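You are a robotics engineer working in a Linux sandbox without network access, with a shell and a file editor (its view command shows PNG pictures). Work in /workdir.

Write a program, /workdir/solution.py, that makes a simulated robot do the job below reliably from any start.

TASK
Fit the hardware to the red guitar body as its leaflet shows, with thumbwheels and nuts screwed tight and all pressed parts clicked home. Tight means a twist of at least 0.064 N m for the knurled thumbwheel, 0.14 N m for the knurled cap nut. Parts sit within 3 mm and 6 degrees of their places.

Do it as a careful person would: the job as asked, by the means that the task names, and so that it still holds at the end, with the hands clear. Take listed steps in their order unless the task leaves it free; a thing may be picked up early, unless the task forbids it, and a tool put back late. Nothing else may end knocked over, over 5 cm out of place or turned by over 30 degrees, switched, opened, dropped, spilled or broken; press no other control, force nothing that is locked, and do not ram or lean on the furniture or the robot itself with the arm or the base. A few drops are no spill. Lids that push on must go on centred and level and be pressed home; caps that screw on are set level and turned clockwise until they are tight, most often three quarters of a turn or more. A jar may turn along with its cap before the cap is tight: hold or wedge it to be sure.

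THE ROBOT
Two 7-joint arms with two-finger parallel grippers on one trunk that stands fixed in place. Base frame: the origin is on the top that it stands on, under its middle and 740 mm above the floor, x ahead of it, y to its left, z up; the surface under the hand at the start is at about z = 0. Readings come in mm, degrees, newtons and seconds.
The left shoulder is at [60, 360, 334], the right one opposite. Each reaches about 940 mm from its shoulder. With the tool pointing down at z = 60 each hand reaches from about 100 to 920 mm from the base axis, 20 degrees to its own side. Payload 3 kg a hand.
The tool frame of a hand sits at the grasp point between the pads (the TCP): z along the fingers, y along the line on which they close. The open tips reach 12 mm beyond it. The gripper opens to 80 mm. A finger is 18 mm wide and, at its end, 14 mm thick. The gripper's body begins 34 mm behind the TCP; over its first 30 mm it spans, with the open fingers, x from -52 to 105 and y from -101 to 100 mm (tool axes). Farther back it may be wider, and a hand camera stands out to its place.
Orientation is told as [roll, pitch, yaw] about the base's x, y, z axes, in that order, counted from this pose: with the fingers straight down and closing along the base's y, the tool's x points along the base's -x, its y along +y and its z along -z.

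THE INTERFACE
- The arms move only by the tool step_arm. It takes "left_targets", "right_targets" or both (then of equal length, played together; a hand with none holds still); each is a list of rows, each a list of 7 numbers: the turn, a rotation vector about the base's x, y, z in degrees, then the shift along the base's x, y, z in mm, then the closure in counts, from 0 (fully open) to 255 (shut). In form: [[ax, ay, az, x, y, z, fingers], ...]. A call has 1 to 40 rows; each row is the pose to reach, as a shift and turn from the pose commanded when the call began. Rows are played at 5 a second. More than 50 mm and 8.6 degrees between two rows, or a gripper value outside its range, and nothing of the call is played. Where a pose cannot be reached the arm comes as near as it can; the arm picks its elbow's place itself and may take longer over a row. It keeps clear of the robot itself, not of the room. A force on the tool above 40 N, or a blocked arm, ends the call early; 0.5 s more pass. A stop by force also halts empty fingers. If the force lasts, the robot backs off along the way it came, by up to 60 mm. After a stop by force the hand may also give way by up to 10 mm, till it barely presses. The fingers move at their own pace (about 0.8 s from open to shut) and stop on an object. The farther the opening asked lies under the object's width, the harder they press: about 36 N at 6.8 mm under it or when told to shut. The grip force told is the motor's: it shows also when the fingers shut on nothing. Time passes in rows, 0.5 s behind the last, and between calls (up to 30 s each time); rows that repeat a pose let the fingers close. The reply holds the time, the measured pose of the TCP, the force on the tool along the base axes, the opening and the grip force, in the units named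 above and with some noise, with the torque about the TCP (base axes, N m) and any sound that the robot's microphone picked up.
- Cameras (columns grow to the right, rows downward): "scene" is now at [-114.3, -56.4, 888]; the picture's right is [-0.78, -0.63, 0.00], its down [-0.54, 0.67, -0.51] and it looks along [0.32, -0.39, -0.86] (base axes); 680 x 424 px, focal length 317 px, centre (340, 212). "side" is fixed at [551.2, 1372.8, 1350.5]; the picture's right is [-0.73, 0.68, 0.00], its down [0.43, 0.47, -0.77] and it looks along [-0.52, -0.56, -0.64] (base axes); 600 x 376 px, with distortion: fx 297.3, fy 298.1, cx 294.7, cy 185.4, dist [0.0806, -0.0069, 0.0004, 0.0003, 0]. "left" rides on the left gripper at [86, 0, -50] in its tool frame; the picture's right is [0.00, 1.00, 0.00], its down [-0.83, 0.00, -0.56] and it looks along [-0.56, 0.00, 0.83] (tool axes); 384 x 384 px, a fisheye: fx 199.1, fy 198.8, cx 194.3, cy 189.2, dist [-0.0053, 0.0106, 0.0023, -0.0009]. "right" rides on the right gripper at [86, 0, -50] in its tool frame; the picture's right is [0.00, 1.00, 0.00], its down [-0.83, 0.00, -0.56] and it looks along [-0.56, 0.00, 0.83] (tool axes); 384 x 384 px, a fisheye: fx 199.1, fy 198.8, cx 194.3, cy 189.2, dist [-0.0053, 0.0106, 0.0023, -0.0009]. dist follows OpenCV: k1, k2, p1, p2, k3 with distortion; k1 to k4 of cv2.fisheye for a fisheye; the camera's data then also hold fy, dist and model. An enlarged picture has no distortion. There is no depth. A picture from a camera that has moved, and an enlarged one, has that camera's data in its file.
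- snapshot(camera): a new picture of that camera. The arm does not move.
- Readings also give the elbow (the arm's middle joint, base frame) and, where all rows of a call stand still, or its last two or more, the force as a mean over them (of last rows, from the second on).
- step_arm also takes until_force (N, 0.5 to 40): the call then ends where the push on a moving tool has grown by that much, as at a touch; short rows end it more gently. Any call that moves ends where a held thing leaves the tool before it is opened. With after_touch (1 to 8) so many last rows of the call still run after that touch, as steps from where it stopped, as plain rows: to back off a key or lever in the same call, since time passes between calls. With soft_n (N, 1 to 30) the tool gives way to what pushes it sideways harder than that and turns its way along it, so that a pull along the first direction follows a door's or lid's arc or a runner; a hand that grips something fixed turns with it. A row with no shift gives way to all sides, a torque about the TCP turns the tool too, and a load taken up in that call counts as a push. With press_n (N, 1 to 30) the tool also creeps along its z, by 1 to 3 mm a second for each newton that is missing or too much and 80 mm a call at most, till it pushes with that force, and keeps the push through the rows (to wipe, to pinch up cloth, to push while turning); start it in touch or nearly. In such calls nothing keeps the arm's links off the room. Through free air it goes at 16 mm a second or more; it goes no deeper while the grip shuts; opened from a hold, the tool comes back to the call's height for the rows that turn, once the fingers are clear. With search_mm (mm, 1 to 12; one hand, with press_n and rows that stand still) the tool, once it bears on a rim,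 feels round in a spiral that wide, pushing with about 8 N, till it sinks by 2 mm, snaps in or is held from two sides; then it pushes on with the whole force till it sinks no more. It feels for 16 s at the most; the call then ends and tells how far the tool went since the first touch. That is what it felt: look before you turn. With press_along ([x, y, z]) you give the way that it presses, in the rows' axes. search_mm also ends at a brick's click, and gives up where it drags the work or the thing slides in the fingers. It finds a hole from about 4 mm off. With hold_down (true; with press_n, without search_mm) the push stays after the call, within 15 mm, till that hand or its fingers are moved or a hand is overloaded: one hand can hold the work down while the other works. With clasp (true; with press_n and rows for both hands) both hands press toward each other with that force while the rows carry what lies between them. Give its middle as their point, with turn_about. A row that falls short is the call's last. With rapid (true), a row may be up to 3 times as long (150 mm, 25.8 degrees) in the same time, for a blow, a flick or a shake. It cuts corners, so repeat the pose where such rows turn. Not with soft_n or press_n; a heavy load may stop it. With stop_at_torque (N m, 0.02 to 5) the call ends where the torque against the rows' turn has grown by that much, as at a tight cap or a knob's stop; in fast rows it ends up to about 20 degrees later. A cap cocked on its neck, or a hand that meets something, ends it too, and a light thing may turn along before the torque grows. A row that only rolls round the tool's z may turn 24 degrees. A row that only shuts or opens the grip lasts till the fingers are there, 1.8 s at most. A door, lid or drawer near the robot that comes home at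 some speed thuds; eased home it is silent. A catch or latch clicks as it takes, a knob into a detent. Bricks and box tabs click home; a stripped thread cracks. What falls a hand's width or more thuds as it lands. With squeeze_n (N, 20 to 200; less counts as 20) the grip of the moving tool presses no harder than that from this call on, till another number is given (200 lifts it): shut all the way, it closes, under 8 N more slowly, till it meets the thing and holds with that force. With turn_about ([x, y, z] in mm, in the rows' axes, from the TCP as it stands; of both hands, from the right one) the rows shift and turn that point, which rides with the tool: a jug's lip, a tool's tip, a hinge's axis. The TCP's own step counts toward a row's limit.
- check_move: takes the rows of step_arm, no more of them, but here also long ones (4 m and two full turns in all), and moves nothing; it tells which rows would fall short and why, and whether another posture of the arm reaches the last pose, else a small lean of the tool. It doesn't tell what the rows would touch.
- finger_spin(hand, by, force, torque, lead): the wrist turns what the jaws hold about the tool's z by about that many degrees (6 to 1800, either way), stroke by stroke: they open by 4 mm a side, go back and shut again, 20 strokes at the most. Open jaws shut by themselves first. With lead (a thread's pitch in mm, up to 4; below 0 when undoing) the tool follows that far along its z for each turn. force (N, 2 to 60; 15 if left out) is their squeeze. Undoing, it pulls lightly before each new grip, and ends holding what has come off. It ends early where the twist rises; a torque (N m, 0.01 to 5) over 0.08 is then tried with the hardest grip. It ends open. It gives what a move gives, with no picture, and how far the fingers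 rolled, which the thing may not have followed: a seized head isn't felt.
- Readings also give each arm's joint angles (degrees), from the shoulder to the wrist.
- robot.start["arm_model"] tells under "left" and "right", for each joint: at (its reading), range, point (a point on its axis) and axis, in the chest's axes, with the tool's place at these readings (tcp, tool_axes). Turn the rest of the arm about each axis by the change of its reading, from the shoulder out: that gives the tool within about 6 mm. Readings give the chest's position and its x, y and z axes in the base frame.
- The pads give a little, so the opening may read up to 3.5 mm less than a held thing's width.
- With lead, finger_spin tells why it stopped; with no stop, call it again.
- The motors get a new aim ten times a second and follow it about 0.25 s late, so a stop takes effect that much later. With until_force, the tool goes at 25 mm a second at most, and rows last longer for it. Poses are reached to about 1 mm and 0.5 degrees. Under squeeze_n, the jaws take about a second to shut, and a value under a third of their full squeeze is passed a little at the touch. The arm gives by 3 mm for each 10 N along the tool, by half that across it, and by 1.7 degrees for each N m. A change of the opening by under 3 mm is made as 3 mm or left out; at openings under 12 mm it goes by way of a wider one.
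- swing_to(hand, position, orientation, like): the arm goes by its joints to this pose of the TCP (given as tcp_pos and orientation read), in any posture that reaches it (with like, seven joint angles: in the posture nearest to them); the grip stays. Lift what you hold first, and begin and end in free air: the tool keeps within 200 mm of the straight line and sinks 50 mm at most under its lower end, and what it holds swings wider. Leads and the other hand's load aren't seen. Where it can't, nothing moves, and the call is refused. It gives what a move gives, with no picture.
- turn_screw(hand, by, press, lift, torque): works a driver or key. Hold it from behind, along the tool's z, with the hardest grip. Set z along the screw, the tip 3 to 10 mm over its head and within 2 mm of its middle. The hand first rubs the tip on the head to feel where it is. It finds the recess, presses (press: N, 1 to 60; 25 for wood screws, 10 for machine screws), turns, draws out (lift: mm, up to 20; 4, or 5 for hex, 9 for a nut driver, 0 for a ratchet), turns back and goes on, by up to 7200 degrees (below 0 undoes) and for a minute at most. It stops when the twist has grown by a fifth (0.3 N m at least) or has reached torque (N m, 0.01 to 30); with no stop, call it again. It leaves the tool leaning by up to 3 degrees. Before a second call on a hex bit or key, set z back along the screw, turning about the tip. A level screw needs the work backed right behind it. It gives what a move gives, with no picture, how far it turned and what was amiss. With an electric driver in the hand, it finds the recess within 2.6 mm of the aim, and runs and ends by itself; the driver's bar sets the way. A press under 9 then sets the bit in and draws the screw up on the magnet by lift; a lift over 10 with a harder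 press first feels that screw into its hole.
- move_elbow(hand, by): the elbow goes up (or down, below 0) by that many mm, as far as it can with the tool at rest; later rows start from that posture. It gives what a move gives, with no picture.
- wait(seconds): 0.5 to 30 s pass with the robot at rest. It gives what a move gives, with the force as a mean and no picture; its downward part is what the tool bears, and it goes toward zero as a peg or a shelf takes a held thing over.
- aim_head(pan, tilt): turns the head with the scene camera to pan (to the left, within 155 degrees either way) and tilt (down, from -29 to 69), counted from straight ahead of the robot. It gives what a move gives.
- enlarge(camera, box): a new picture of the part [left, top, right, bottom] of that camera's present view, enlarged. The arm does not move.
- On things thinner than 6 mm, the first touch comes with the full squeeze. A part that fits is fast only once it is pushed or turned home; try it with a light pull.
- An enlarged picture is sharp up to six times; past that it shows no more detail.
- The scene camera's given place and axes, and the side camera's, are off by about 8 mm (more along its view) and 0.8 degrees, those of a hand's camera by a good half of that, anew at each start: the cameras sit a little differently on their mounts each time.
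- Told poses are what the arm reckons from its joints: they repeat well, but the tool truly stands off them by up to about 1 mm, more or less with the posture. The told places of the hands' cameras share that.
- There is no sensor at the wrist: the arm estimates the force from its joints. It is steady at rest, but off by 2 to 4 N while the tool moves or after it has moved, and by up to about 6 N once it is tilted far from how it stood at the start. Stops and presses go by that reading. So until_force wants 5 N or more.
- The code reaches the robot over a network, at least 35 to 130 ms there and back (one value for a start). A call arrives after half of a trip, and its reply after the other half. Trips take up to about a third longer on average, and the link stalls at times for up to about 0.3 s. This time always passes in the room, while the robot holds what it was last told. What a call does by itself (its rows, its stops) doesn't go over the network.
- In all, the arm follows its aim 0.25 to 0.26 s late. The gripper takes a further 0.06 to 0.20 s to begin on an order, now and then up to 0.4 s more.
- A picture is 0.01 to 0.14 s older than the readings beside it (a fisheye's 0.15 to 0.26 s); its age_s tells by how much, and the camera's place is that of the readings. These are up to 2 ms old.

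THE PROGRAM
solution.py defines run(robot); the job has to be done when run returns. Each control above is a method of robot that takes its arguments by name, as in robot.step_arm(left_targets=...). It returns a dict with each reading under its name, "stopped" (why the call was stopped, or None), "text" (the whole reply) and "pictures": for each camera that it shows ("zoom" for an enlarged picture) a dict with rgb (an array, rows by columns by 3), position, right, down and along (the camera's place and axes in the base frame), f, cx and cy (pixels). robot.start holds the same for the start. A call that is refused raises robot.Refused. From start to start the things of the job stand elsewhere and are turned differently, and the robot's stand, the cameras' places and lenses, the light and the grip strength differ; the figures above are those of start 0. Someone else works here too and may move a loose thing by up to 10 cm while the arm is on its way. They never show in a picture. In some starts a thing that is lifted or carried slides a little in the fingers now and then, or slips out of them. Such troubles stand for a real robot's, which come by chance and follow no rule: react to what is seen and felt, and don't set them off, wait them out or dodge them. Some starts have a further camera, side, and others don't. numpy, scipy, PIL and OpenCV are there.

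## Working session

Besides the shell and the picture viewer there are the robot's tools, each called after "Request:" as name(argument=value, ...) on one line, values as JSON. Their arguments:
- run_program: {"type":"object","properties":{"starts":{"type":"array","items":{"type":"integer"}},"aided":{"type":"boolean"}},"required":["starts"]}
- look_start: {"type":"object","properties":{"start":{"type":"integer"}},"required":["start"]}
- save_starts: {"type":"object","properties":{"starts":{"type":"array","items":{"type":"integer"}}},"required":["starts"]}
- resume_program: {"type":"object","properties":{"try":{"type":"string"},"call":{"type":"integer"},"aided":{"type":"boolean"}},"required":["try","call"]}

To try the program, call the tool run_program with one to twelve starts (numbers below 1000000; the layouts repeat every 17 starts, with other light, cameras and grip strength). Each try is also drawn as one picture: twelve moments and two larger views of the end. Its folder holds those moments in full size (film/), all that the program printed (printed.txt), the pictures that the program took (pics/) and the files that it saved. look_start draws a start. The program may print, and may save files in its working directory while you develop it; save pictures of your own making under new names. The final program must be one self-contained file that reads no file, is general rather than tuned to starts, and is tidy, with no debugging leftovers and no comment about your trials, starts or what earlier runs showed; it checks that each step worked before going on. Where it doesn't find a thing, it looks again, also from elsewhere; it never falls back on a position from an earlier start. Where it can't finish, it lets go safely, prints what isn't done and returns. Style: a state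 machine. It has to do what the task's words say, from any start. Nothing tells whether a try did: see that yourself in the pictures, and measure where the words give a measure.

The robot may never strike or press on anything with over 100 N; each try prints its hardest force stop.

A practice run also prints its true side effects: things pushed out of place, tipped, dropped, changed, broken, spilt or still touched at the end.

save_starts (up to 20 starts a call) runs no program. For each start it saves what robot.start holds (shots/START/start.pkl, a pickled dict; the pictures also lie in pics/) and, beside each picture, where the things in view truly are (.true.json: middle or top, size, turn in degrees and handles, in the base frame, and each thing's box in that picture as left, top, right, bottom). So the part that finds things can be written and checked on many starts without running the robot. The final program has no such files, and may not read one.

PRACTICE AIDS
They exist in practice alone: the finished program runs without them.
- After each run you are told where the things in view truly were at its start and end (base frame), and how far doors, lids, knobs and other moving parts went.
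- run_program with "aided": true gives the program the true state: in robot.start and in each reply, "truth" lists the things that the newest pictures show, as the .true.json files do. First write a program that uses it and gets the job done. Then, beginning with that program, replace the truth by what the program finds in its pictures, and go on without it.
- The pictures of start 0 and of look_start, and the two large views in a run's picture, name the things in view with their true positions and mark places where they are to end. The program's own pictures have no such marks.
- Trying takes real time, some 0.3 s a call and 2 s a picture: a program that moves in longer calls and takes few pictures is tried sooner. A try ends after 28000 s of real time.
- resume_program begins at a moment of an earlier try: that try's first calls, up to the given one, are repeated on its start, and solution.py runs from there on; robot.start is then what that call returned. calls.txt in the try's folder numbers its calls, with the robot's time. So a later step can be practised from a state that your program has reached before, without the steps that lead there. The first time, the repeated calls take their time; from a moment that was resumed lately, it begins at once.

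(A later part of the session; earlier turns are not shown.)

Request:
run_program(starts=[800,801,802,803,804,805,806,807,808,809])

```text
start 800: the program ran to its end; ended at 3081 s after 2032 calls; force stops 1, the hardest at 40 N; side effects: none; picture: runs/044_start800/film.png
truly, at the start (base frame, mm): gold pickup middle [273.0, -34.0, 10.0], turned 69.0 degrees; black pickup middle [673.0, -174.0, 10.0], turned -65.0 degrees; preamp battery middle [281.0, -281.0, 9.0], turned 80.0 degrees; guitar bridge middle [184.0, -698.0, 8.0], turned 25.0 degrees; gold tailpiece middle [159.0, -587.0, 7.0], turned -161.0 degrees; cream pickup ring middle [396.0, -162.0, 18.0], turned -90.0 degrees; cream pickup ring middle [396.0, -246.0, 18.0], turned -90.0 degrees; white pickguard middle [492.0, -202.0, 16.0], turned -90.0 degrees; four-pot control panel middle [205.0, -794.0, 15.0], turned -179.0 degrees; black control knob middle [295.0, -696.0, 9.0], turned 13.0 degrees; black control knob middle [457.0, -881.0, 9.0], turned -78.0 degrees; toggle switch middle [384.0, -730.0, 26.0], turned 162.0 degrees; gold output jack middle [662.0, -736.0, 13.0], turned -30.0 degrees; knurled cap nut middle [383.0, -39.0, 8.0], turned 90.0 degrees; knurled thumbwheel middle [254.0, -741.0, 4.0], turned -179.0 degrees; knurled cap nut middle [372.0, -85.0, 8.0], turned 151.0 degrees
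truly, at the end (base frame, mm): gold pickup middle [380.0, -409.0, 48.0], turned 90.0 degrees; black pickup middle [380.0, -498.0, 48.0], turned -90.0 degrees; preamp battery middle [302.0, -419.0, 43.0], turned -89.0 degrees; guitar bridge middle [380.0, -541.0, 68.0], turned 90.0 degrees; gold tailpiece middle [381.0, -586.0, 57.0], turned 90.0 degrees; cream pickup ring middle [380.0, -409.0, 54.0], turned 90.0 degrees; cream pickup ring middle [380.0, -497.0, 54.0], turned -90.0 degrees; white pickguard middle [301.0, -417.0, 57.0], turned -90.0 degrees; four-pot control panel middle [288.0, -563.0, 52.0], turned -90.0 degrees; black control knob middle [288.0, -506.0, 64.0], turned 131.0 degrees; black control knob middle [288.0, -544.0, 64.0], turned 5.0 degrees; black control knob middle [288.0, -620.0, 64.0], turned -33.0 degrees; black control knob middle [288.0, -582.0, 64.0], turned -124.0 degrees; toggle switch middle [468.0, -350.0, 54.0], turned -90.0 degrees; orange switch cap middle [468.0, -350.0, 70.0], turned -98.0 degrees; gold output jack middle [338.0, -640.0, 48.0], turned -118.0 degrees
SET_DOWN (battery): the swing was stopped: stopped (right hand): the held thing left the tool; the commanded pose is now the measured one
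Step 2: the tailpiece is fitted (+0.3 mm, 0.97).
Step 2: the thumbwheel is fitted (+0.2 mm, 0.79).
The thumbwheel has not been found.
Step 2: the thumbwheel is fitted (+0.2 mm, 0.80).
Step 3: the bridge is fitted (+0.3 mm, 0.85).
Step 3: the cap nut is fitted (+0.0 mm, 0.67).
Step 3: the cap nut is fitted (+0.1 mm, 0.72).
PICK (battery): it has slipped out of the fingers
CARRY (battery): the swing was stopped: stopped (right hand): the held thing left the tool; the commanded pose is now the measured one
Step 4: the battery is fitted (-0.1 mm, 1.00).
PICK (black pickup): it has slipped out of the fingers
PICK (black pickup): it has slipped out of the fingers
Step 4: the black pickup is fitted (-1.7 mm, 0.79).
Step 4: the gold pickup is fitted (-1.6 mm, 1.08).
Step 5: the pickguard is fitted (+0.4 mm, 1.15).
Step 5: the pickup ring is fitted (+0.4 mm, 1.21).
Step 5: the pickup ring is fitted (+0.3 mm, 1.18).
Step 6: the toggle switch is fitted (+0.2 mm, 0.67).
Step 6: the output jack is fitted (-0.1 mm, 0.73).
Step 6: the control panel is fitted (+0.1 mm, 0.75).
Step 7: the switch cap is fitted (-0.2 mm, 0.66).
Step 7: the knob is fitted (+0.2 mm, 0.91).
Step 7: the knob is fitted (+0.1 mm, 0.87).
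Step 7: the knob is fitted (+0.1 mm, 0.89).
Step 7: the knob is fitted (+0.3 mm, 0.83).
Step 3: the bridge is fitted (+0.1 mm, 0.86).
All the hardware is fitted.

start 801: the program ran to its end; ended at 2160 s after 1244 calls; force stops 0; side effects: none; picture: runs/044_start801/film.png
truly, at the start (base frame, mm): gold pickup middle [203.0, 67.0, 10.0], turned 9.0 degrees; black pickup middle [144.0, -94.0, 10.0], turned 173.0 degrees; preamp battery middle [132.0, 50.0, 9.0], turned -137.0 degrees; guitar bridge middle [116.0, -474.0, 8.0], turned 150.0 degrees; gold tailpiece middle [304.0, -390.0, 7.0], turned 97.0 degrees; cream pickup ring middle [386.0, 212.0, 18.0], turned -88.0 degrees; cream pickup ring middle [389.0, 128.0, 18.0], turned -88.0 degrees; white pickguard middle [484.0, 176.0, 16.0], turned -88.0 degrees; four-pot control panel middle [321.0, -540.0, 15.0], turned -178.0 degrees; black control knob middle [222.0, -303.0, 9.0], turned 152.0 degrees; black control knob middle [565.0, -516.0, 9.0], turned -4.0 degrees; black control knob middle [505.0, -306.0, 9.0], turned 44.0 degrees; black control knob middle [556.0, -463.0, 9.0], turned 38.0 degrees; toggle switch middle [115.0, -248.0, 19.0], turned -108.0 degrees; orange switch cap middle [492.0, -489.0, 31.0], turned -77.0 degrees; gold output jack middle [256.0, -444.0, 13.0], turned -15.0 degrees
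truly, at the end (base frame, mm): gold pickup middle [203.0, 67.0, 10.0], turned 9.0 degrees; black pickup middle [144.0, -94.0, 10.0], turned 173.0 degrees; preamp battery middle [132.0, 50.0, 9.0], turned -137.0 degrees; guitar bridge middle [114.0, -475.0, 8.0], turned 151.0 degrees; gold tailpiece middle [381.0, -237.0, 57.0], turned -90.0 degrees; cream pickup ring middle [386.0, 212.0, 18.0], turned -88.0 degrees; cream pickup ring middle [389.0, 128.0, 18.0], turned -88.0 degrees; white pickguard middle [484.0, 176.0, 16.0], turned -88.0 degrees; four-pot control panel middle [321.0, -540.0, 15.0], turned -178.0 degrees; black control knob middle [170.0, -7.0, 9.0], turned -57.0 degrees; black control knob middle [565.0, -516.0, 9.0], turned -4.0 degrees; black control knob middle [231.0, 155.0, 9.0], turned 118.0 degrees; black control knob middle [556.0, -463.0, 9.0], turned 38.0 degrees; toggle switch middle [210.0, -47.0, 19.0], turned -54.0 degrees; orange switch cap middle [492.0, -489.0, 31.0], turned -78.0 degrees; gold output jack middle [369.0, -466.0, 13.0], turned 15.0 degrees
PICK (tailpiece): it has slipped out of the fingers
RAKE (tailpiece): the move fell short: stopped in row 2 (right hand): the held thing left the tool; the commanded pose is now the measured one
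NUDGE (tailpiece): the hand did not get down to it
The knob lies tipped by 90 degrees.
The knob lies tipped by 90 degrees.
The knob lies tipped by 90 degrees.
Step 2: the tailpiece is fitted (+0.4 mm, 0.98).
Step 2: the thumbwheel is fitted (+0.4 mm, 0.88).
Step 2: the thumbwheel is fitted (+0.1 mm, 0.85).
Not done: bridge, cap nut, cap nut, battery, black pickup, gold pickup, pickguard, pickup ring, pickup ring, toggle switch, output jack, control panel, switch cap, knob, knob, knob, knob

start 802: the program ran to its end; ended at 3242 s after 2100 calls; force stops 2, the hardest at 40 N; side effects: none; picture: runs/044_start802/film.png
truly, at the start (base frame, mm): gold pickup middle [246.0, 20.0, 10.0], turned -166.0 degrees; black pickup middle [201.0, -203.0, 10.0], turned -35.0 degrees; preamp battery middle [184.0, -397.0, 9.0], turned -84.0 degrees; guitar bridge middle [266.0, -704.0, 8.0], turned -83.0 degrees; gold tailpiece middle [156.0, -602.0, 7.0], turned -12.0 degrees; cream pickup ring middle [363.0, 16.0, 18.0], turned -77.0 degrees; cream pickup ring middle [382.0, -66.0, 18.0], turned -77.0 degrees; white pickguard middle [466.0, -2.0, 16.0], turned -77.0 degrees; four-pot control panel middle [320.0, -760.0, 15.0], turned 0.0 degrees; black control knob middle [549.0, -700.0, 9.0], turned -26.0 degrees; black control knob middle [626.0, -763.0, 9.0], turned -6.0 degrees; black control knob middle [592.0, -664.0, 9.0], turned 174.0 degrees; black control knob middle [343.0, -806.0, 9.0], turned 12.0 degrees; toggle switch middle [532.0, -632.0, 19.0], turned 19.0 degrees; orange switch cap middle [471.0, -774.0, 31.0], turned -84.0 degrees; gold output jack middle [361.0, -605.0, 13.0], turned 59.0 degrees
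truly, at the end (base frame, mm): gold pickup middle [380.0, -309.0, 48.0], turned 90.0 degrees; black pickup middle [381.0, -398.0, 48.0], turned -90.0 degrees; preamp battery middle [303.0, -318.0, 43.0], turned -90.0 degrees; guitar bridge middle [380.0, -441.0, 68.0], turned -90.0 degrees; gold tailpiece middle [380.0, -487.0, 57.0], turned 90.0 degrees; cream pickup ring middle [380.0, -309.0, 54.0], turned 90.0 degrees; cream pickup ring middle [380.0, -397.0, 54.0], turned -90.0 degrees; white pickguard middle [301.0, -317.0, 57.0], turned -90.0 degrees; four-pot control panel middle [288.0, -463.0, 52.0], turned -90.0 degrees; black control knob middle [288.0, -520.0, 64.0], turned 154.0 degrees; black control knob middle [288.0, -406.0, 64.0], turned -6.0 degrees; black control knob middle [288.0, -482.0, 64.0], turned -112.0 degrees; black control knob middle [288.0, -444.0, 64.0], turned 150.0 degrees; toggle switch middle [468.0, -250.0, 54.0], turned 11.0 degrees; orange switch cap middle [468.0, -250.0, 70.0], turned -8.0 degrees; gold output jack middle [338.0, -540.0, 48.0], turned 74.0 degrees
Step 2: the tailpiece is fitted (-0.3 mm, 0.96).
Step 2: the thumbwheel is fitted (+0.0 mm, 0.84).
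Step 2: the thumbwheel is fitted (+0.0 mm, 0.93).
Step 3: the bridge is fitted (+0.0 mm, 0.86).
Step 3: the cap nut is fitted (-0.1 mm, 0.55).
Step 3: the cap nut is fitted (+0.1 mm, 0.68).
Step 4: the battery is fitted (-0.0 mm, 0.94).
Step 4: the black pickup is fitted (-1.4 mm, 0.71).
Step 4: the gold pickup is fitted (-0.5 mm, 0.80).
Step 5: the pickguard is fitted (+0.2 mm, 1.17).
Step 5: the pickup ring is fitted (+0.4 mm, 1.15).
Step 5: the pickup ring is fitted (+0.2 mm, 1.20).
Step 6: the toggle switch is fitted (+0.0 mm, 0.61).
Step 6: the output jack is fitted (+0.3 mm, 0.63).
Step 6: the control panel is fitted (-0.2 mm, 0.70).
INSERT (switch cap): it has turned by 33 degrees in the fingers
CARRY (switch cap): it cannot be fitted as it lies in the fingers
SET_DOWN (switch cap): it has turned by 16 degrees in the fingers
The switch cap lies tipped by 90 degrees.
INSERT (switch cap): it has turned by 51 degrees in the fingers
CARRY (switch cap): it cannot be fitted as it lies in the fingers
The switch cap lies tipped by 90 degrees.
INSERT (switch cap): it has shifted in the fingers
INSERT (switch cap): it has shifted in the fingers
Step 7: the switch cap is fitted (-0.0 mm, 0.58).
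Step 7: the knob is fitted (+0.2 mm, 0.90).
Step 7: the knob is fitted (+0.2 mm, 0.85).
Step 7: the knob is fitted (+0.2 mm, 0.85).
Step 7: the knob is fitted (+0.1 mm, 0.89).
Step 3: the bridge is fitted (+0.1 mm, 0.82).
All the hardware is fitted.

start 803: the program ran to its end; ended at 5197 s after 3426 calls; force stops 0; side effects: none; picture: runs/044_start803/film.png
truly, at the start (base frame, mm): gold pickup middle [45.0, -220.0, 10.0], turned -35.0 degrees; black pickup middle [147.0, -233.0, 10.0], turned -7.0 degrees; preamp battery middle [312.0, 6.0, 9.0], turned 164.0 degrees; guitar bridge middle [367.0, -692.0, 8.0], turned 179.0 degrees; gold tailpiece middle [216.0, -760.0, 7.0], turned -99.0 degrees; cream pickup ring middle [343.0, -102.0, 18.0], turned -75.0 degrees; cream pickup ring middle [366.0, -183.0, 18.0], turned -75.0 degrees; white pickguard middle [446.0, -115.0, 16.0], turned -75.0 degrees; four-pot control panel middle [192.0, -823.0, 15.0], turned 180.0 degrees; black control knob middle [454.0, -406.0, 9.0], turned 51.0 degrees; black control knob middle [363.0, -829.0, 9.0], turned -87.0 degrees; black control knob middle [492.0, -721.0, 9.0], turned -35.0 degrees; black control knob middle [323.0, -707.0, 9.0], turned -7.0 degrees; toggle switch middle [108.0, -518.0, 19.0], turned 127.0 degrees; orange switch cap middle [423.0, -754.0, 31.0], turned -97.0 degrees; gold output jack middle [224.0, -663.0, 13.0], turned -100.0 degrees
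truly, at the end (base frame, mm): gold pickup middle [330.0, -358.0, 48.0], turned 90.0 degrees; black pickup middle [330.0, -447.0, 48.0], turned -90.0 degrees; preamp battery middle [253.0, -369.0, 43.0], turned -90.0 degrees; guitar bridge middle [330.0, -491.0, 68.0], turned -90.0 degrees; gold tailpiece middle [330.0, -536.0, 57.0], turned -90.0 degrees; cream pickup ring middle [330.0, -359.0, 54.0], turned -90.0 degrees; cream pickup ring middle [330.0, -447.0, 54.0], turned -90.0 degrees; white pickguard middle [251.0, -367.0, 57.0], turned -90.0 degrees; four-pot control panel middle [238.0, -513.0, 53.0], turned 90.0 degrees; black control knob middle [238.0, -570.0, 65.0], turned 92.0 degrees; black control knob middle [238.0, -494.0, 65.0], turned 154.0 degrees; black control knob middle [238.0, -532.0, 65.0], turned 70.0 degrees; black control knob middle [238.0, -456.0, 65.0], turned -139.0 degrees; toggle switch middle [418.0, -300.0, 54.0], turned 169.0 degrees; orange switch cap middle [418.0, -300.0, 70.0], turned 119.0 degrees; gold output jack middle [288.0, -590.0, 48.0], turned -38.0 degrees
he output jack lies tipped by 59 degrees.
Step 2: the tailpiece is fitted (+0.3 mm, 0.97).
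Step 2: the thumbwheel is fitted (+0.5 mm, 0.77).
Step 2: the thumbwheel is fitted (+0.2 mm, 0.76).
LOCATE (bridge): it is not where it was
Step 3: the bridge is fitted (+0.2 mm, 0.78).
Step 3: the cap nut is fitted (+0.0 mm, 0.72).
PICK (cap nut): it has slipped out of the fingers
The cap nut lies tipped by 180 degrees.
The cap nut lies tipped by 90 degrees.
CARRY (cap nut): the swing was stopped: stopped (right hand): the held thing left the tool; the commanded pose is now the measured one
The cap nut lies tipped by 180 degrees.
The cap nut lies tipped by 90 degrees.
Step 3: the cap nut is fitted (-0.2 mm, 0.73).
Step 4: the battery is fitted (+0.2 mm, 0.79).
Step 4: the black pickup is fitted (-2.0 mm, 0.82).
Step 4: the gold pickup is fitted (-1.4 mm, 1.02).
Step 5: the pickguard is fitted (+0.4 mm, 1.11).
Step 5: the pickup ring is fitted (+0.3 mm, 1.24).
CARRY (pickup ring): the swing was stopped: stopped (right hand): the held thing left the tool; the commanded pose is now the measured one
The pickup ring lies tipped by 10 degrees.
CARRY (pickup ring): the swing was stopped: stopped (right hand): the held thing left the tool; the commanded pose is now the measured one
Step 5: the pickup ring is fitted (+0.2 mm, 1.24).
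Step 6: the toggle switch is fitted (+0.3 mm, 0.61).
Step 6: the output jack is fitted (-0.1 mm, 0.70).
Step 6: the control panel is fitted (+0.2 mm, 0.74).
INSERT (switch cap): it has shifted in the fingers
INSERT (switch cap): it has shifted in the fingers
INSERT (switch cap): it has shifted in the fingers
SET_DOWN (switch cap): it has turned by 51 degrees in the fingers
CARRY (switch cap): it cannot be fitted as it lies in the fingers
The switch cap lies tipped by 90 degrees.
INSERT (switch cap): it has turned by 30 degrees in the fingers
INSERT (switch cap): it has turned by 51 degrees in the fingers
CARRY (switch cap): it cannot be fitted as it lies in the fingers
The switch cap lies tipped by 90 degrees.
INSERT (switch cap): it has turned by 51 degrees in the fingers
The switch cap lies tipped by 90 degrees.
Step 7: the switch cap is fitted (-0.1 mm, 0.70).
Step 7: the knob is fitted (+0.0 mm, 0.86).
Step 7: the knob is fitted (+0.1 mm, 0.82).
LOCATE (knob): it is not where it was
Step 7: the knob is fitted (+1.0 mm, 0.85).
Step 7: the knob is fitted (+1.0 mm, 0.81).
Step 3: the bridge is fitted (+0.1 mm, 0.87).
All the hardware is fitted.

start 804: the program ran to its end; ended at 3814 s after 2483 calls; force stops 0; side effects: none; picture: runs/044_start804/film.png
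truly, at the start (base frame, mm): gold pickup middle [153.0, 92.0, 10.0], turned -156.0 degrees; black pickup middle [403.0, 199.0, 10.0], turned -14.0 degrees; preamp battery middle [177.0, -64.0, 9.0], turned 112.0 degrees; guitar bridge middle [213.0, -434.0, 8.0], turned 180.0 degrees; gold tailpiece middle [186.0, -603.0, 7.0], turned 102.0 degrees; cream pickup ring middle [345.0, 48.0, 18.0], turned -99.0 degrees; cream pickup ring middle [332.0, -35.0, 18.0], turned -99.0 degrees; white pickguard middle [434.0, -7.0, 16.0], turned -99.0 degrees; four-pot control panel middle [298.0, -666.0, 15.0], turned 5.0 degrees; black control knob middle [505.0, -578.0, 9.0], turned 64.0 degrees; black control knob middle [255.0, -477.0, 9.0], turned -66.0 degrees; black control knob middle [346.0, -564.0, 9.0], turned -165.0 degrees; black control knob middle [313.0, -519.0, 9.0], turned -145.0 degrees; toggle switch middle [599.0, -600.0, 19.0], turned -151.0 degrees; orange switch cap middle [449.0, -626.0, 31.0], turned -89.0 degrees; gold output jack middle [537.0, -682.0, 13.0], turned -108.0 degrees
truly, at the end (base frame, mm): gold pickup middle [380.0, -209.0, 48.0], turned 90.0 degrees; black pickup middle [380.0, -297.0, 48.0], turned 90.0 degrees; preamp battery middle [302.0, -218.0, 43.0], turned -89.0 degrees; guitar bridge middle [380.0, -341.0, 68.0], turned -90.0 degrees; gold tailpiece middle [380.0, -386.0, 57.0], turned -90.0 degrees; cream pickup ring middle [380.0, -297.0, 54.0], turned 90.0 degrees; cream pickup ring middle [380.0, -209.0, 54.0], turned -90.0 degrees; white pickguard middle [301.0, -217.0, 57.0], turned -91.0 degrees; four-pot control panel middle [288.0, -363.0, 52.0], turned -90.0 degrees; black control knob middle [288.0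, -420.0, 64.0], turned -128.0 degrees; black control knob middle [288.0, -344.0, 64.0], turned -24.0 degrees; black control knob middle [288.0, -382.0, 64.0], turned 119.0 degrees; black control knob middle [288.0, -306.0, 64.0], turned -28.0 degrees; toggle switch middle [468.0, -150.0, 54.0], turned -150.0 degrees; orange switch cap middle [468.0, -150.0, 70.0], turned -73.0 degrees; gold output jack middle [338.0, -440.0, 48.0], turned 6.0 degrees
PICK (tailpiece): it has slipped out of the fingers
Step 2: the tailpiece is fitted (+0.3 mm, 0.93).
Step 2: the thumbwheel is fitted (-0.2 mm, 0.78).
Step 2: the thumbwheel is fitted (+0.2 mm, 0.70).
Step 3: the bridge is fitted (+0.3 mm, 0.83).
Step 3: the cap nut is fitted (-0.3 mm, 0.69).
Step 3: the cap nut is fitted (+0.4 mm, 0.51).
Step 4: the battery is fitted (-0.2 mm, 1.04).
CARRY (black pickup): the swing was stopped: stopped (right hand): the held thing left the tool; the commanded pose is now the measured one
The black pickup lies tipped by 19 degrees.
Step 4: the black pickup is fitted (-1.8 mm, 0.81).
Step 4: the gold pickup is fitted (-1.3 mm, 1.00).
Step 5: the pickguard is fitted (+0.3 mm, 1.16).
PICK (pickup ring): it has slipped out of the fingers
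Step 5: the pickup ring is fitted (+0.3 mm, 1.19).
CARRY (pickup ring): the swing was stopped: stopped (right hand): the held thing left the tool; the commanded pose is now the measured one
SET_DOWN (pickup ring): the swing was stopped: stopped (right hand): the held thing left the tool; the commanded pose is now the measured one
PICK (pickup ring): it has slipped out of the fingers
CARRY (pickup ring): the swing was stopped: stopped (right hand): the held thing left the tool; the commanded pose is now the measured one
CARRY (pickup ring): the swing was stopped: stopped (right hand): the held thing left the tool; the commanded pose is now the measured one
The pickup ring lies tipped by 10 degrees.
Step 5: the pickup ring is fitted (+0.2 mm, 1.18).
Step 6: the toggle switch is fitted (+0.2 mm, 0.67).
Step 6: the output jack is fitted (-0.1 mm, 0.68).
Step 6: the control panel is fitted (+0.0 mm, 0.69).
Step 7: the switch cap is fitted (-0.1 mm, 0.59).
Step 7: the knob is fitted (+0.0 mm, 0.85).
Step 7: the knob is fitted (+0.1 mm, 0.84).
Step 7: the knob is fitted (+0.2 mm, 0.93).
Step 7: the knob is fitted (-0.0 mm, 0.87).
Step 3: the bridge is fitted (+0.1 mm, 0.86).
All the hardware is fitted.

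start 805: the program ran to its end; ended at 4230 s after 2564 calls; force stops 1, the hardest at 40 N; side effects: none; picture: runs/044_start805/film.png
truly, at the start (base frame, mm): gold pickup middle [160.0, -240.0, 10.0], turned 12.0 degrees; black pickup middle [106.0, -115.0, 10.0], turned -39.0 degrees; preamp battery middle [180.0, 88.0, 9.0], turned -23.0 degrees; guitar bridge middle [237.0, -523.0, 8.0], turned 146.0 degrees; gold tailpiece middle [670.0, -636.0, 7.0], turned -20.0 degrees; cream pickup ring middle [435.0, 95.0, 18.0], turned -80.0 degrees; cream pickup ring middle [449.0, 12.0, 18.0], turned -80.0 degrees; white pickguard middle [536.0, 72.0, 16.0], turned -80.0 degrees; four-pot control panel middle [80.0, -591.0, 15.0], turned 171.0 degrees; black control knob middle [511.0, -666.0, 9.0], turned 134.0 degrees; black control knob middle [442.0, -501.0, 9.0], turned -86.0 degrees; black control knob middle [656.0, -528.0, 9.0], turned 133.0 degrees; black control knob middle [403.0, -581.0, 9.0], turned -104.0 degrees; toggle switch middle [315.0, -593.0, 19.0], turned 61.0 degrees; orange switch cap middle [457.0, -655.0, 31.0], turned -90.0 degrees; gold output jack middle [306.0, -682.0, 13.0], turned 164.0 degrees
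truly, at the end (base frame, mm): gold pickup middle [381.0, -210.0, 48.0], turned -90.0 degrees; black pickup middle [380.0, -298.0, 48.0], turned -90.0 degrees; preamp battery middle [302.0, -219.0, 43.0], turned -90.0 degrees; guitar bridge middle [380.0, -341.0, 68.0], turned -90.0 degrees; gold tailpiece middle [380.0, -387.0, 57.0], turned -90.0 degrees; cream pickup ring middle [380.0, -209.0, 54.0], turned 90.0 degrees; cream pickup ring middle [380.0, -297.0, 54.0], turned -90.0 degrees; white pickguard middle [301.0, -217.0, 57.0], turned -90.0 degrees; four-pot control panel middle [288.0, -363.0, 52.0], turned 90.0 degrees; black control knob middle [288.0, -306.0, 64.0], turned 59.0 degrees; black control knob middle [288.0, -344.0, 64.0], turned -160.0 degrees; black control knob middle [288.0, -382.0, 64.0], turned -95.0 degrees; black control knob middle [288.0, -420.0, 64.0], turned 59.0 degrees; toggle switch middle [468.0, -150.0, 54.0], turned 70.0 degrees; orange switch cap middle [468.0, -150.0, 70.0], turned -94.0 degrees; gold output jack middle [338.0, -440.0, 48.0], turned 106.0 degrees
The cap nut lies tipped by 40 degrees.
LOCATE (gold pickup): it is not where it was
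Step 2: the tailpiece is fitted (-0.0 mm, 0.93).
Step 2: the thumbwheel is fitted (+0.1 mm, 0.78).
Step 2: the thumbwheel is fitted (+0.1 mm, 0.88).
Step 3: the bridge is fitted (+0.2 mm, 0.84).
Step 3: the cap nut is fitted (-0.2 mm, 0.65).
Step 3: the cap nut is fitted (-0.0 mm, 0.66).
Step 4: the battery is fitted (-0.9 mm, 1.05).
Step 4: the black pickup is fitted (-1.5 mm, 0.77).
Step 4: the gold pickup is fitted (-1.1 mm, 0.97).
Step 5: the pickguard is fitted (+0.2 mm, 1.18).
Step 5: the pickup ring is fitted (+0.3 mm, 1.28).
Step 5: the pickup ring is fitted (+0.1 mm, 1.17).
Step 6: the toggle switch is fitted (+0.3 mm, 0.64).
Step 6: the output jack is fitted (+0.3 mm, 0.64).
Step 6: the control panel is fitted (+0.1 mm, 0.69).
Step 7: the switch cap is fitted (+0.1 mm, 0.58).
Step 7: the knob is fitted (+0.1 mm, 0.84).
Step 7: the knob is fitted (+0.3 mm, 0.88).
Step 7: the knob is fitted (+0.3 mm, 0.91).
Step 7: the knob is fitted (-0.1 mm, 0.81).
Step 3: the bridge is fitted (+0.1 mm, 0.87).
All the hardware is fitted.

start 806: the program ran to its end; ended at 3097 s after 1975 calls; force stops 1, the hardest at 40 N; side effects: none; picture: runs/044_start806/film.png
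truly, at the start (base frame, mm): gold pickup middle [192.0, 50.0, 10.0], turned -114.0 degrees; black pickup middle [166.0, -208.0, 10.0], turned -50.0 degrees; preamp battery middle [306.0, -136.0, 9.0], turned 23.0 degrees; guitar bridge middle [197.0, -422.0, 8.0], turned -22.0 degrees; gold tailpiece middle [126.0, -620.0, 7.0], turned -163.0 degrees; cream pickup ring middle [446.0, 28.0, 18.0], turned -110.0 degrees; cream pickup ring middle [417.0, -51.0, 18.0], turned -110.0 degrees; white pickguard middle [523.0, -42.0, 16.0], turned -110.0 degrees; four-pot control panel middle [315.0, -748.0, 15.0], turned 3.0 degrees; black control knob middle [327.0, -582.0, 9.0], turned -94.0 degrees; black control knob middle [463.0, -575.0, 9.0], turned 75.0 degrees; black control knob middle [575.0, -690.0, 9.0], turned -67.0 degrees; black control knob middle [613.0, -736.0, 9.0], turned -123.0 degrees; toggle switch middle [678.0, -762.0, 19.0], turned 127.0 degrees; gold output jack middle [367.0, -644.0, 13.0], turned -80.0 degrees; knurled thumbwheel middle [184.0, -776.0, 4.0], turned -46.0 degrees
truly, at the end (base frame, mm): gold pickup middle [380.0, -308.0, 48.0], turned 90.0 degrees; black pickup middle [380.0, -397.0, 48.0], turned 89.0 degrees; preamp battery middle [302.0, -318.0, 43.0], turned -90.0 degrees; guitar bridge middle [380.0, -441.0, 68.0], turned 90.0 degrees; gold tailpiece middle [380.0, -487.0, 57.0], turned 90.0 degrees; cream pickup ring middle [380.0, -309.0, 54.0], turned 90.0 degrees; cream pickup ring middle [380.0, -397.0, 54.0], turned 90.0 degrees; white pickguard middle [301.0, -317.0, 57.0], turned -90.0 degrees; four-pot control panel middle [288.0, -463.0, 52.0], turned -90.0 degrees; black control knob middle [288.0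, -444.0, 64.0], turned -65.0 degrees; black control knob middle [288.0, -482.0, 64.0], turned 179.0 degrees; black control knob middle [288.0, -520.0, 64.0], turned 173.0 degrees; black control knob middle [288.0, -406.0, 64.0], turned 42.0 degrees; toggle switch middle [468.0, -250.0, 54.0], turned 135.0 degrees; orange switch cap middle [468.0, -250.0, 70.0], turned 54.0 degrees; gold output jack middle [338.0, -540.0, 48.0], turned -62.0 degrees
RAKE (tailpiece): the hand did not get down to it
Step 2: the tailpiece is fitted (-0.1 mm, 1.01).
Step 2: the thumbwheel is fitted (-0.0 mm, 0.82).
Step 2: the thumbwheel is fitted (+0.1 mm, 0.81).
Step 3: the bridge is fitted (+0.1 mm, 0.88).
Step 3: the cap nut is fitted (+0.2 mm, 0.64).
Step 3: the cap nut is fitted (-0.0 mm, 0.65).
Step 4: the battery is fitted (-0.2 mm, 1.02).
Step 4: the black pickup is fitted (-1.6 mm, 0.92).
Step 4: the gold pickup is fitted (-1.1 mm, 1.08).
Step 5: the pickguard is fitted (+0.3 mm, 1.17).
Step 5: the pickup ring is fitted (+0.1 mm, 1.29).
Step 5: the pickup ring is fitted (+0.2 mm, 1.22).
Step 6: the toggle switch is fitted (-0.0 mm, 0.65).
Step 6: the output jack is fitted (+0.0 mm, 0.70).
Step 6: the control panel is fitted (-0.0 mm, 0.73).
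Step 7: the switch cap is fitted (-0.1 mm, 0.63).
Step 7: the knob is fitted (+0.2 mm, 0.96).
Step 7: the knob is fitted (+0.1 mm, 0.89).
Step 7: the knob is fitted (+0.2 mm, 0.91).
Step 7: the knob is fitted (+0.2 mm, 0.89).
Step 3: the bridge is fitted (+0.2 mm, 0.90).
All the hardware is fitted.

start 807: the program ran to its end; ended at 3051 s after 1944 calls; force stops 1, the hardest at 40 N; side effects: none; picture: runs/044_start807/film.png
truly, at the start (base frame, mm): gold pickup middle [233.0, 151.0, 10.0], turned 17.0 degrees; black pickup middle [143.0, 86.0, 10.0], turned -49.0 degrees; preamp battery middle [183.0, -48.0, 9.0], turned 81.0 degrees; guitar bridge middle [360.0, -530.0, 8.0], turned -175.0 degrees; gold tailpiece middle [194.0, -227.0, 7.0], turned -123.0 degrees; cream pickup ring middle [401.0, 97.0, 18.0], turned -121.0 degrees; cream pickup ring middle [357.0, 25.0, 18.0], turned -121.0 degrees; white pickguard middle [462.0, 13.0, 16.0], turned -121.0 degrees; four-pot control panel middle [203.0, -631.0, 15.0], turned 52.0 degrees; black control knob middle [504.0, -477.0, 9.0], turned -42.0 degrees; black control knob middle [242.0, -471.0, 9.0], turned -40.0 degrees; black control knob middle [674.0, -535.0, 9.0], turned -49.0 degrees; toggle switch middle [524.0, -266.0, 19.0], turned 132.0 degrees; orange switch cap middle [422.0, -608.0, 31.0], turned -90.0 degrees; gold output jack middle [661.0, -666.0, 13.0], turned -95.0 degrees; knurled thumbwheel middle [621.0, -612.0, 4.0], turned 53.0 degrees
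truly, at the end (base frame, mm): gold pickup middle [381.0, -209.0, 48.0], turned -90.0 degrees; black pickup middle [380.0, -297.0, 48.0], turned -91.0 degrees; preamp battery middle [302.0, -219.0, 43.0], turned -90.0 degrees; guitar bridge middle [380.0, -341.0, 68.0], turned -90.0 degrees; gold tailpiece middle [381.0, -387.0, 57.0], turned -90.0 degrees; cream pickup ring middle [380.0, -297.0, 54.0], turned 90.0 degrees; cream pickup ring middle [380.0, -209.0, 54.0], turned 90.0 degrees; white pickguard middle [301.0, -217.0, 57.0], turned -90.0 degrees; four-pot control panel middle [288.0, -363.0, 52.0], turned -90.0 degrees; black control knob middle [288.0, -306.0, 64.0], turned 167.0 degrees; black control knob middle [288.0, -382.0, 64.0], turned 94.0 degrees; black control knob middle [288.0, -344.0, 64.0], turned 6.0 degrees; black control knob middle [288.0, -420.0, 64.0], turned 100.0 degrees; toggle switch middle [468.0, -150.0, 54.0], turned 119.0 degrees; orange switch cap middle [468.0, -150.0, 70.0], turned 103.0 degrees; gold output jack middle [338.0, -440.0, 48.0], turned -51.0 degrees
Step 2: the tailpiece is fitted (-0.4 mm, 0.97).
Step 2: the thumbwheel is fitted (-0.1 mm, 0.84).
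LOCATE (thumbwheel): it is not where it was
Step 2: the thumbwheel is fitted (+0.1 mm, 0.95).
Step 3: the bridge is fitted (+0.0 mm, 0.83).
Step 3: the cap nut is fitted (-0.2 mm, 0.85).
Step 3: the cap nut is fitted (+0.1 mm, 0.77).
Step 4: the battery is fitted (+0.5 mm, 0.94).
Step 4: the black pickup is fitted (-1.2 mm, 0.84).
Step 4: the gold pickup is fitted (-0.9 mm, 1.02).
Step 5: the pickguard is fitted (+0.2 mm, 1.18).
Step 5: the pickup ring is fitted (+0.3 mm, 1.14).
Step 5: the pickup ring is fitted (+0.2 mm, 1.19).
Step 6: the toggle switch is fitted (+0.2 mm, 0.65).
Step 6: the output jack is fitted (-0.1 mm, 0.71).
Step 6: the control panel is fitted (-0.0 mm, 0.75).
Step 7: the switch cap is fitted (-0.3 mm, 0.61).
Step 7: the knob is fitted (+0.2 mm, 0.88).
Step 7: the knob is fitted (+0.2 mm, 0.90).
Step 7: the knob is fitted (-0.0 mm, 0.88).
Step 7: the knob is fitted (-0.2 mm, 0.86).
Step 3: the bridge is fitted (+0.1 mm, 0.90).
All the hardware is fitted.

start 808: the program ran to its end; ended at 3473 s after 2234 calls; force stops 0; side effects: none; picture: runs/044_start808/film.png
truly, at the start (base frame, mm): gold pickup middle [188.0, 61.0, 10.0], turned -107.0 degrees; black pickup middle [98.0, -106.0, 10.0], turned -132.0 degrees; preamp battery middle [611.0, -16.0, 9.0], turned -142.0 degrees; guitar bridge middle [279.0, -632.0, 8.0], turned -95.0 degrees; gold tailpiece middle [285.0, -690.0, 7.0], turned -90.0 degrees; cream pickup ring middle [385.0, -8.0, 18.0], turned -90.0 degrees; cream pickup ring middle [385.0, -92.0, 18.0], turned -90.0 degrees; white pickguard middle [481.0, -48.0, 16.0], turned -90.0 degrees; four-pot control panel middle [283.0, -762.0, 15.0], turned 22.0 degrees; black control knob middle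 [147.0, -542.0, 9.0], turned 2.0 degrees; black control knob middle [581.0, -643.0, 9.0], turned 132.0 degrees; black control knob middle [541.0, -637.0, 9.0], turned -91.0 degrees; black control knob middle [511.0, -588.0, 9.0], turned 18.0 degrees; toggle switch middle [197.0, -584.0, 19.0], turned -97.0 degrees; orange switch cap middle [420.0, -751.0, 31.0], turned -83.0 degrees; gold output jack middle [507.0, -751.0, 13.0], turned 160.0 degrees
truly, at the end (base frame, mm): gold pickup middle [381.0, -310.0, 48.0], turned 90.0 degrees; black pickup middle [380.0, -398.0, 48.0], turned 90.0 degrees; preamp battery middle [302.0, -319.0, 43.0], turned -90.0 degrees; guitar bridge middle [380.0, -441.0, 68.0], turned 90.0 degrees; gold tailpiece middle [380.0, -487.0, 57.0], turned -90.0 degrees; cream pickup ring middle [380.0, -309.0, 54.0], turned 90.0 degrees; cream pickup ring middle [380.0, -397.0, 54.0], turned -90.0 degrees; white pickguard middle [301.0, -317.0, 57.0], turned -90.0 degrees; four-pot control panel middle [288.0, -463.0, 52.0], turned -90.0 degrees; black control knob middle [288.0, -406.0, 64.0], turned 86.0 degrees; black control knob middle [288.0, -444.0, 64.0], turned -167.0 degrees; black control knob middle [288.0, -520.0, 64.0], turned -167.0 degrees; black control knob middle [288.0, -482.0, 64.0], turned 141.0 degrees; toggle switch middle [468.0, -250.0, 54.0], turned -119.0 degrees; orange switch cap middle [468.0, -250.0, 70.0], turned 112.0 degrees; gold output jack middle [338.0, -540.0, 48.0], turned -138.0 degrees
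LOCATE (black pickup): it is not where it was
Step 2: the tailpiece is fitted (-0.0 mm, 0.98).
Step 2: the thumbwheel is fitted (+0.3 mm, 0.75).
Step 2: the thumbwheel is fitted (-0.0 mm, 0.79).
Step 3: the bridge is fitted (+0.2 mm, 0.85).
Step 3: the cap nut is fitted (-0.3 mm, 0.64).
Step 3: the cap nut is fitted (-0.0 mm, 0.90).
PICK (battery): it has slipped out of the fingers
The battery lies tipped by 90 degrees.
Step 4: the battery is fitted (-0.2 mm, 1.04).
Step 4: the black pickup is fitted (-1.1 mm, 0.82).
Step 4: the gold pickup is fitted (-1.3 mm, 1.04).
Step 5: the pickguard is fitted (+0.3 mm, 1.16).
Step 5: the pickup ring is fitted (+0.2 mm, 1.27).
Step 5: the pickup ring is fitted (+0.2 mm, 1.15).
Step 6: the toggle switch is fitted (+0.1 mm, 0.58).
Step 6: the output jack is fitted (+0.2 mm, 0.67).
Step 6: the control panel is fitted (+0.2 mm, 0.76).
Step 7: the switch cap is fitted (-0.1 mm, 0.66).
Step 7: the knob is fitted (+0.0 mm, 0.89).
Step 7: the knob is fitted (-0.0 mm, 0.86).
Step 7: the knob is fitted (+0.1 mm, 0.90).
Step 7: the knob is fitted (+0.1 mm, 0.82).
Step 3: the bridge is fitted (+0.2 mm, 0.87).
All the hardware is fitted.

start 809: the program ran to its end; ended at 3873 s after 2393 calls; force stops 1, the hardest at 40 N; side effects: none; picture: runs/044_start809/film.png
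truly, at the start (base frame, mm): gold pickup middle [112.0, 189.0, 10.0], turned 87.0 degrees; black pickup middle [153.0, 22.0, 10.0], turned -112.0 degrees; preamp battery middle [425.0, -86.0, 9.0], turned -102.0 degrees; guitar bridge middle [189.0, -396.0, 8.0], turned 27.0 degrees; gold tailpiece middle [210.0, -244.0, 7.0], turned 51.0 degrees; cream pickup ring middle [380.0, 129.0, 18.0], turned -109.0 degrees; cream pickup ring middle [353.0, 49.0, 18.0], turned -109.0 degrees; white pickguard middle [458.0, 61.0, 16.0], turned -109.0 degrees; four-pot control panel middle [238.0, -659.0, 15.0], turned 1.0 degrees; black control knob middle [579.0, -536.0, 9.0], turned -90.0 degrees; black control knob middle [250.0, -474.0, 9.0], turned -105.0 degrees; black control knob middle [514.0, -461.0, 9.0], turned -99.0 degrees; black control knob middle [191.0, -607.0, 9.0], turned 40.0 degrees; toggle switch middle [525.0, -594.0, 19.0], turned 11.0 degrees; orange switch cap middle [442.0, -636.0, 31.0], turned -93.0 degrees; gold output jack middle [367.0, -589.0, 13.0], turned -81.0 degrees
truly, at the end (base frame, mm): gold pickup middle [381.0, -209.0, 48.0], turned 90.0 degrees; black pickup middle [381.0, -298.0, 48.0], turned -90.0 degrees; preamp battery middle [302.0, -219.0, 43.0], turned -90.0 degrees; guitar bridge middle [380.0, -341.0, 68.0], turned -90.0 degrees; gold tailpiece middle [381.0, -386.0, 57.0], turned 90.0 degrees; cream pickup ring middle [380.0, -209.0, 54.0], turned 90.0 degrees; cream pickup ring middle [380.0, -297.0, 54.0], turned 90.0 degrees; white pickguard middle [301.0, -217.0, 57.0], turned -90.0 degrees; four-pot control panel middle [288.0, -363.0, 52.0], turned -90.0 degrees; black control knob middle [288.0, -420.0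, 64.0], turned 153.0 degrees; black control knob middle [288.0, -382.0, 64.0], turned 29.0 degrees; black control knob middle [288.0, -344.0, 64.0], turned 121.0 degrees; black control knob middle [288.0, -306.0, 64.0], turned 72.0 degrees; toggle switch middle [468.0, -150.0, 54.0], turned 0.0 degrees; orange switch cap middle [468.0, -150.0, 70.0], turned -25.0 degrees; gold output jack middle [338.0, -440.0, 48.0], turned 124.0 degrees
RAKE (tailpiece): the hand did not get down to it
PICK (battery): the fingers shut to 0.0 mm
PICK (knob): the hand did not get down to it
Step 2: the tailpiece is fitted (-0.3 mm, 0.91).
Step 2: the thumbwheel is fitted (+0.1 mm, 0.82).
Step 2: the thumbwheel is fitted (+0.1 mm, 0.78).
Step 3: the bridge is fitted (+0.1 mm, 0.81).
Step 3: the cap nut is fitted (-0.5 mm, 0.68).
Step 3: the cap nut is fitted (+0.4 mm, 0.62).
Step 4: the battery is fitted (-0.1 mm, 1.10).
Step 4: the black pickup is fitted (-1.9 mm, 0.90).
Step 4: the gold pickup is fitted (-1.4 mm, 1.05).
Step 5: the pickguard is fitted (+0.3 mm, 1.17).
Step 5: the pickup ring is fitted (+0.3 mm, 1.09).
Step 5: the pickup ring is fitted (+0.2 mm, 1.19).
Step 6: the toggle switch is fitted (-0.0 mm, 0.63).
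Step 6: the output jack is fitted (+0.2 mm, 0.71).
Step 6: the control panel is fitted (+0.1 mm, 0.72).
Step 7: the switch cap is fitted (+0.1 mm, 0.65).
Step 7: the knob is fitted (-0.0 mm, 0.84).
Step 7: the knob is fitted (+0.2 mm, 0.86).
Step 7: the knob is fitted (+0.0 mm, 0.86).
Step 7: the knob is fitted (+0.1 mm, 0.87).
Step 3: the bridge is fitted (+0.2 mm, 0.89).
All the hardware is fitted.
```

```bash
cd /workdir; cat runs/044_start803/printed.txt | head -12; tail -5 runs/044_start803/calls.txt; ls runs/044_start803/pics | tail -42 | grep png | tr '\n' ' '; ls runs/044_start803 runs/044_start803/film; cat runs/044_start803/pics/$(ls runs/044_start803/pics | grep json | tail -1)
```

```text
PICK (knob): the hand did not get down to it
PICK (knob): the hand did not get down to it
PICK (tailpiece): it has slipped out of the fingers
PICK (tailpiece): it has slipped out of the fingers
CARRY (tailpiece): the swing was stopped: stopped (right hand): the held thing left the tool; the commanded pose is now the measured one
The output jack lies tipped by 59 degrees.
The output jack lies tipped by 59 degrees.
Step 2: the tailpiece is fitted (+0.3 mm, 0.97).
Step 2: the thumbwheel is fitted (+0.5 mm, 0.77).
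Step 2: the thumbwheel is fitted (+0.2 mm, 0.76).
LOCATE (bridge): it is not where it was
Step 3: the bridge is fitted (+0.2 mm, 0.78).
3406 5189.8 s enlarge
3407 5190.3 s enlarge
3408 5193.0 s swing_to
3409 5195.6 s swing_to
3410 5196.7 s wait
903_zoom.png 906_zoom.png 910_zoom.png 913_zoom.png 916_zoom.png 929_zoom.png 936_zoom.png 939_zoom.png 942_zoom.png 947_zoom.png 950_zoom.png 954_zoom.png 957_zoom.png 960_zoom.png 968_zoom.png 971_zoom.png 974_zoom.png 977_zoom.png 982_zoom.png 985_zoom.png 997_zoom.png runs/044_start803:
calls.txt
film
film.png
pics
printed.txt
solution.py

runs/044_start803/film:
00_0s.png
01_94s.png
02_207s.png
03_528s.png
04_906s.png
05_1236s.png
06_1882s.png
07_2441s.png
08_3001s.png
09_3706s.png
10_4325s.png
11_5197s.png
{"position": [203.1, -555.8, 103.2], "right": [0.9975, 0.0707, 0.0024], "down": [0.0649, -0.9296, 0.3629], "along": [0.0279, -0.3619, -0.9319], "f": 903.5, "cx": 158.2, "cy": -13.0, "age_s": 0.217}
```

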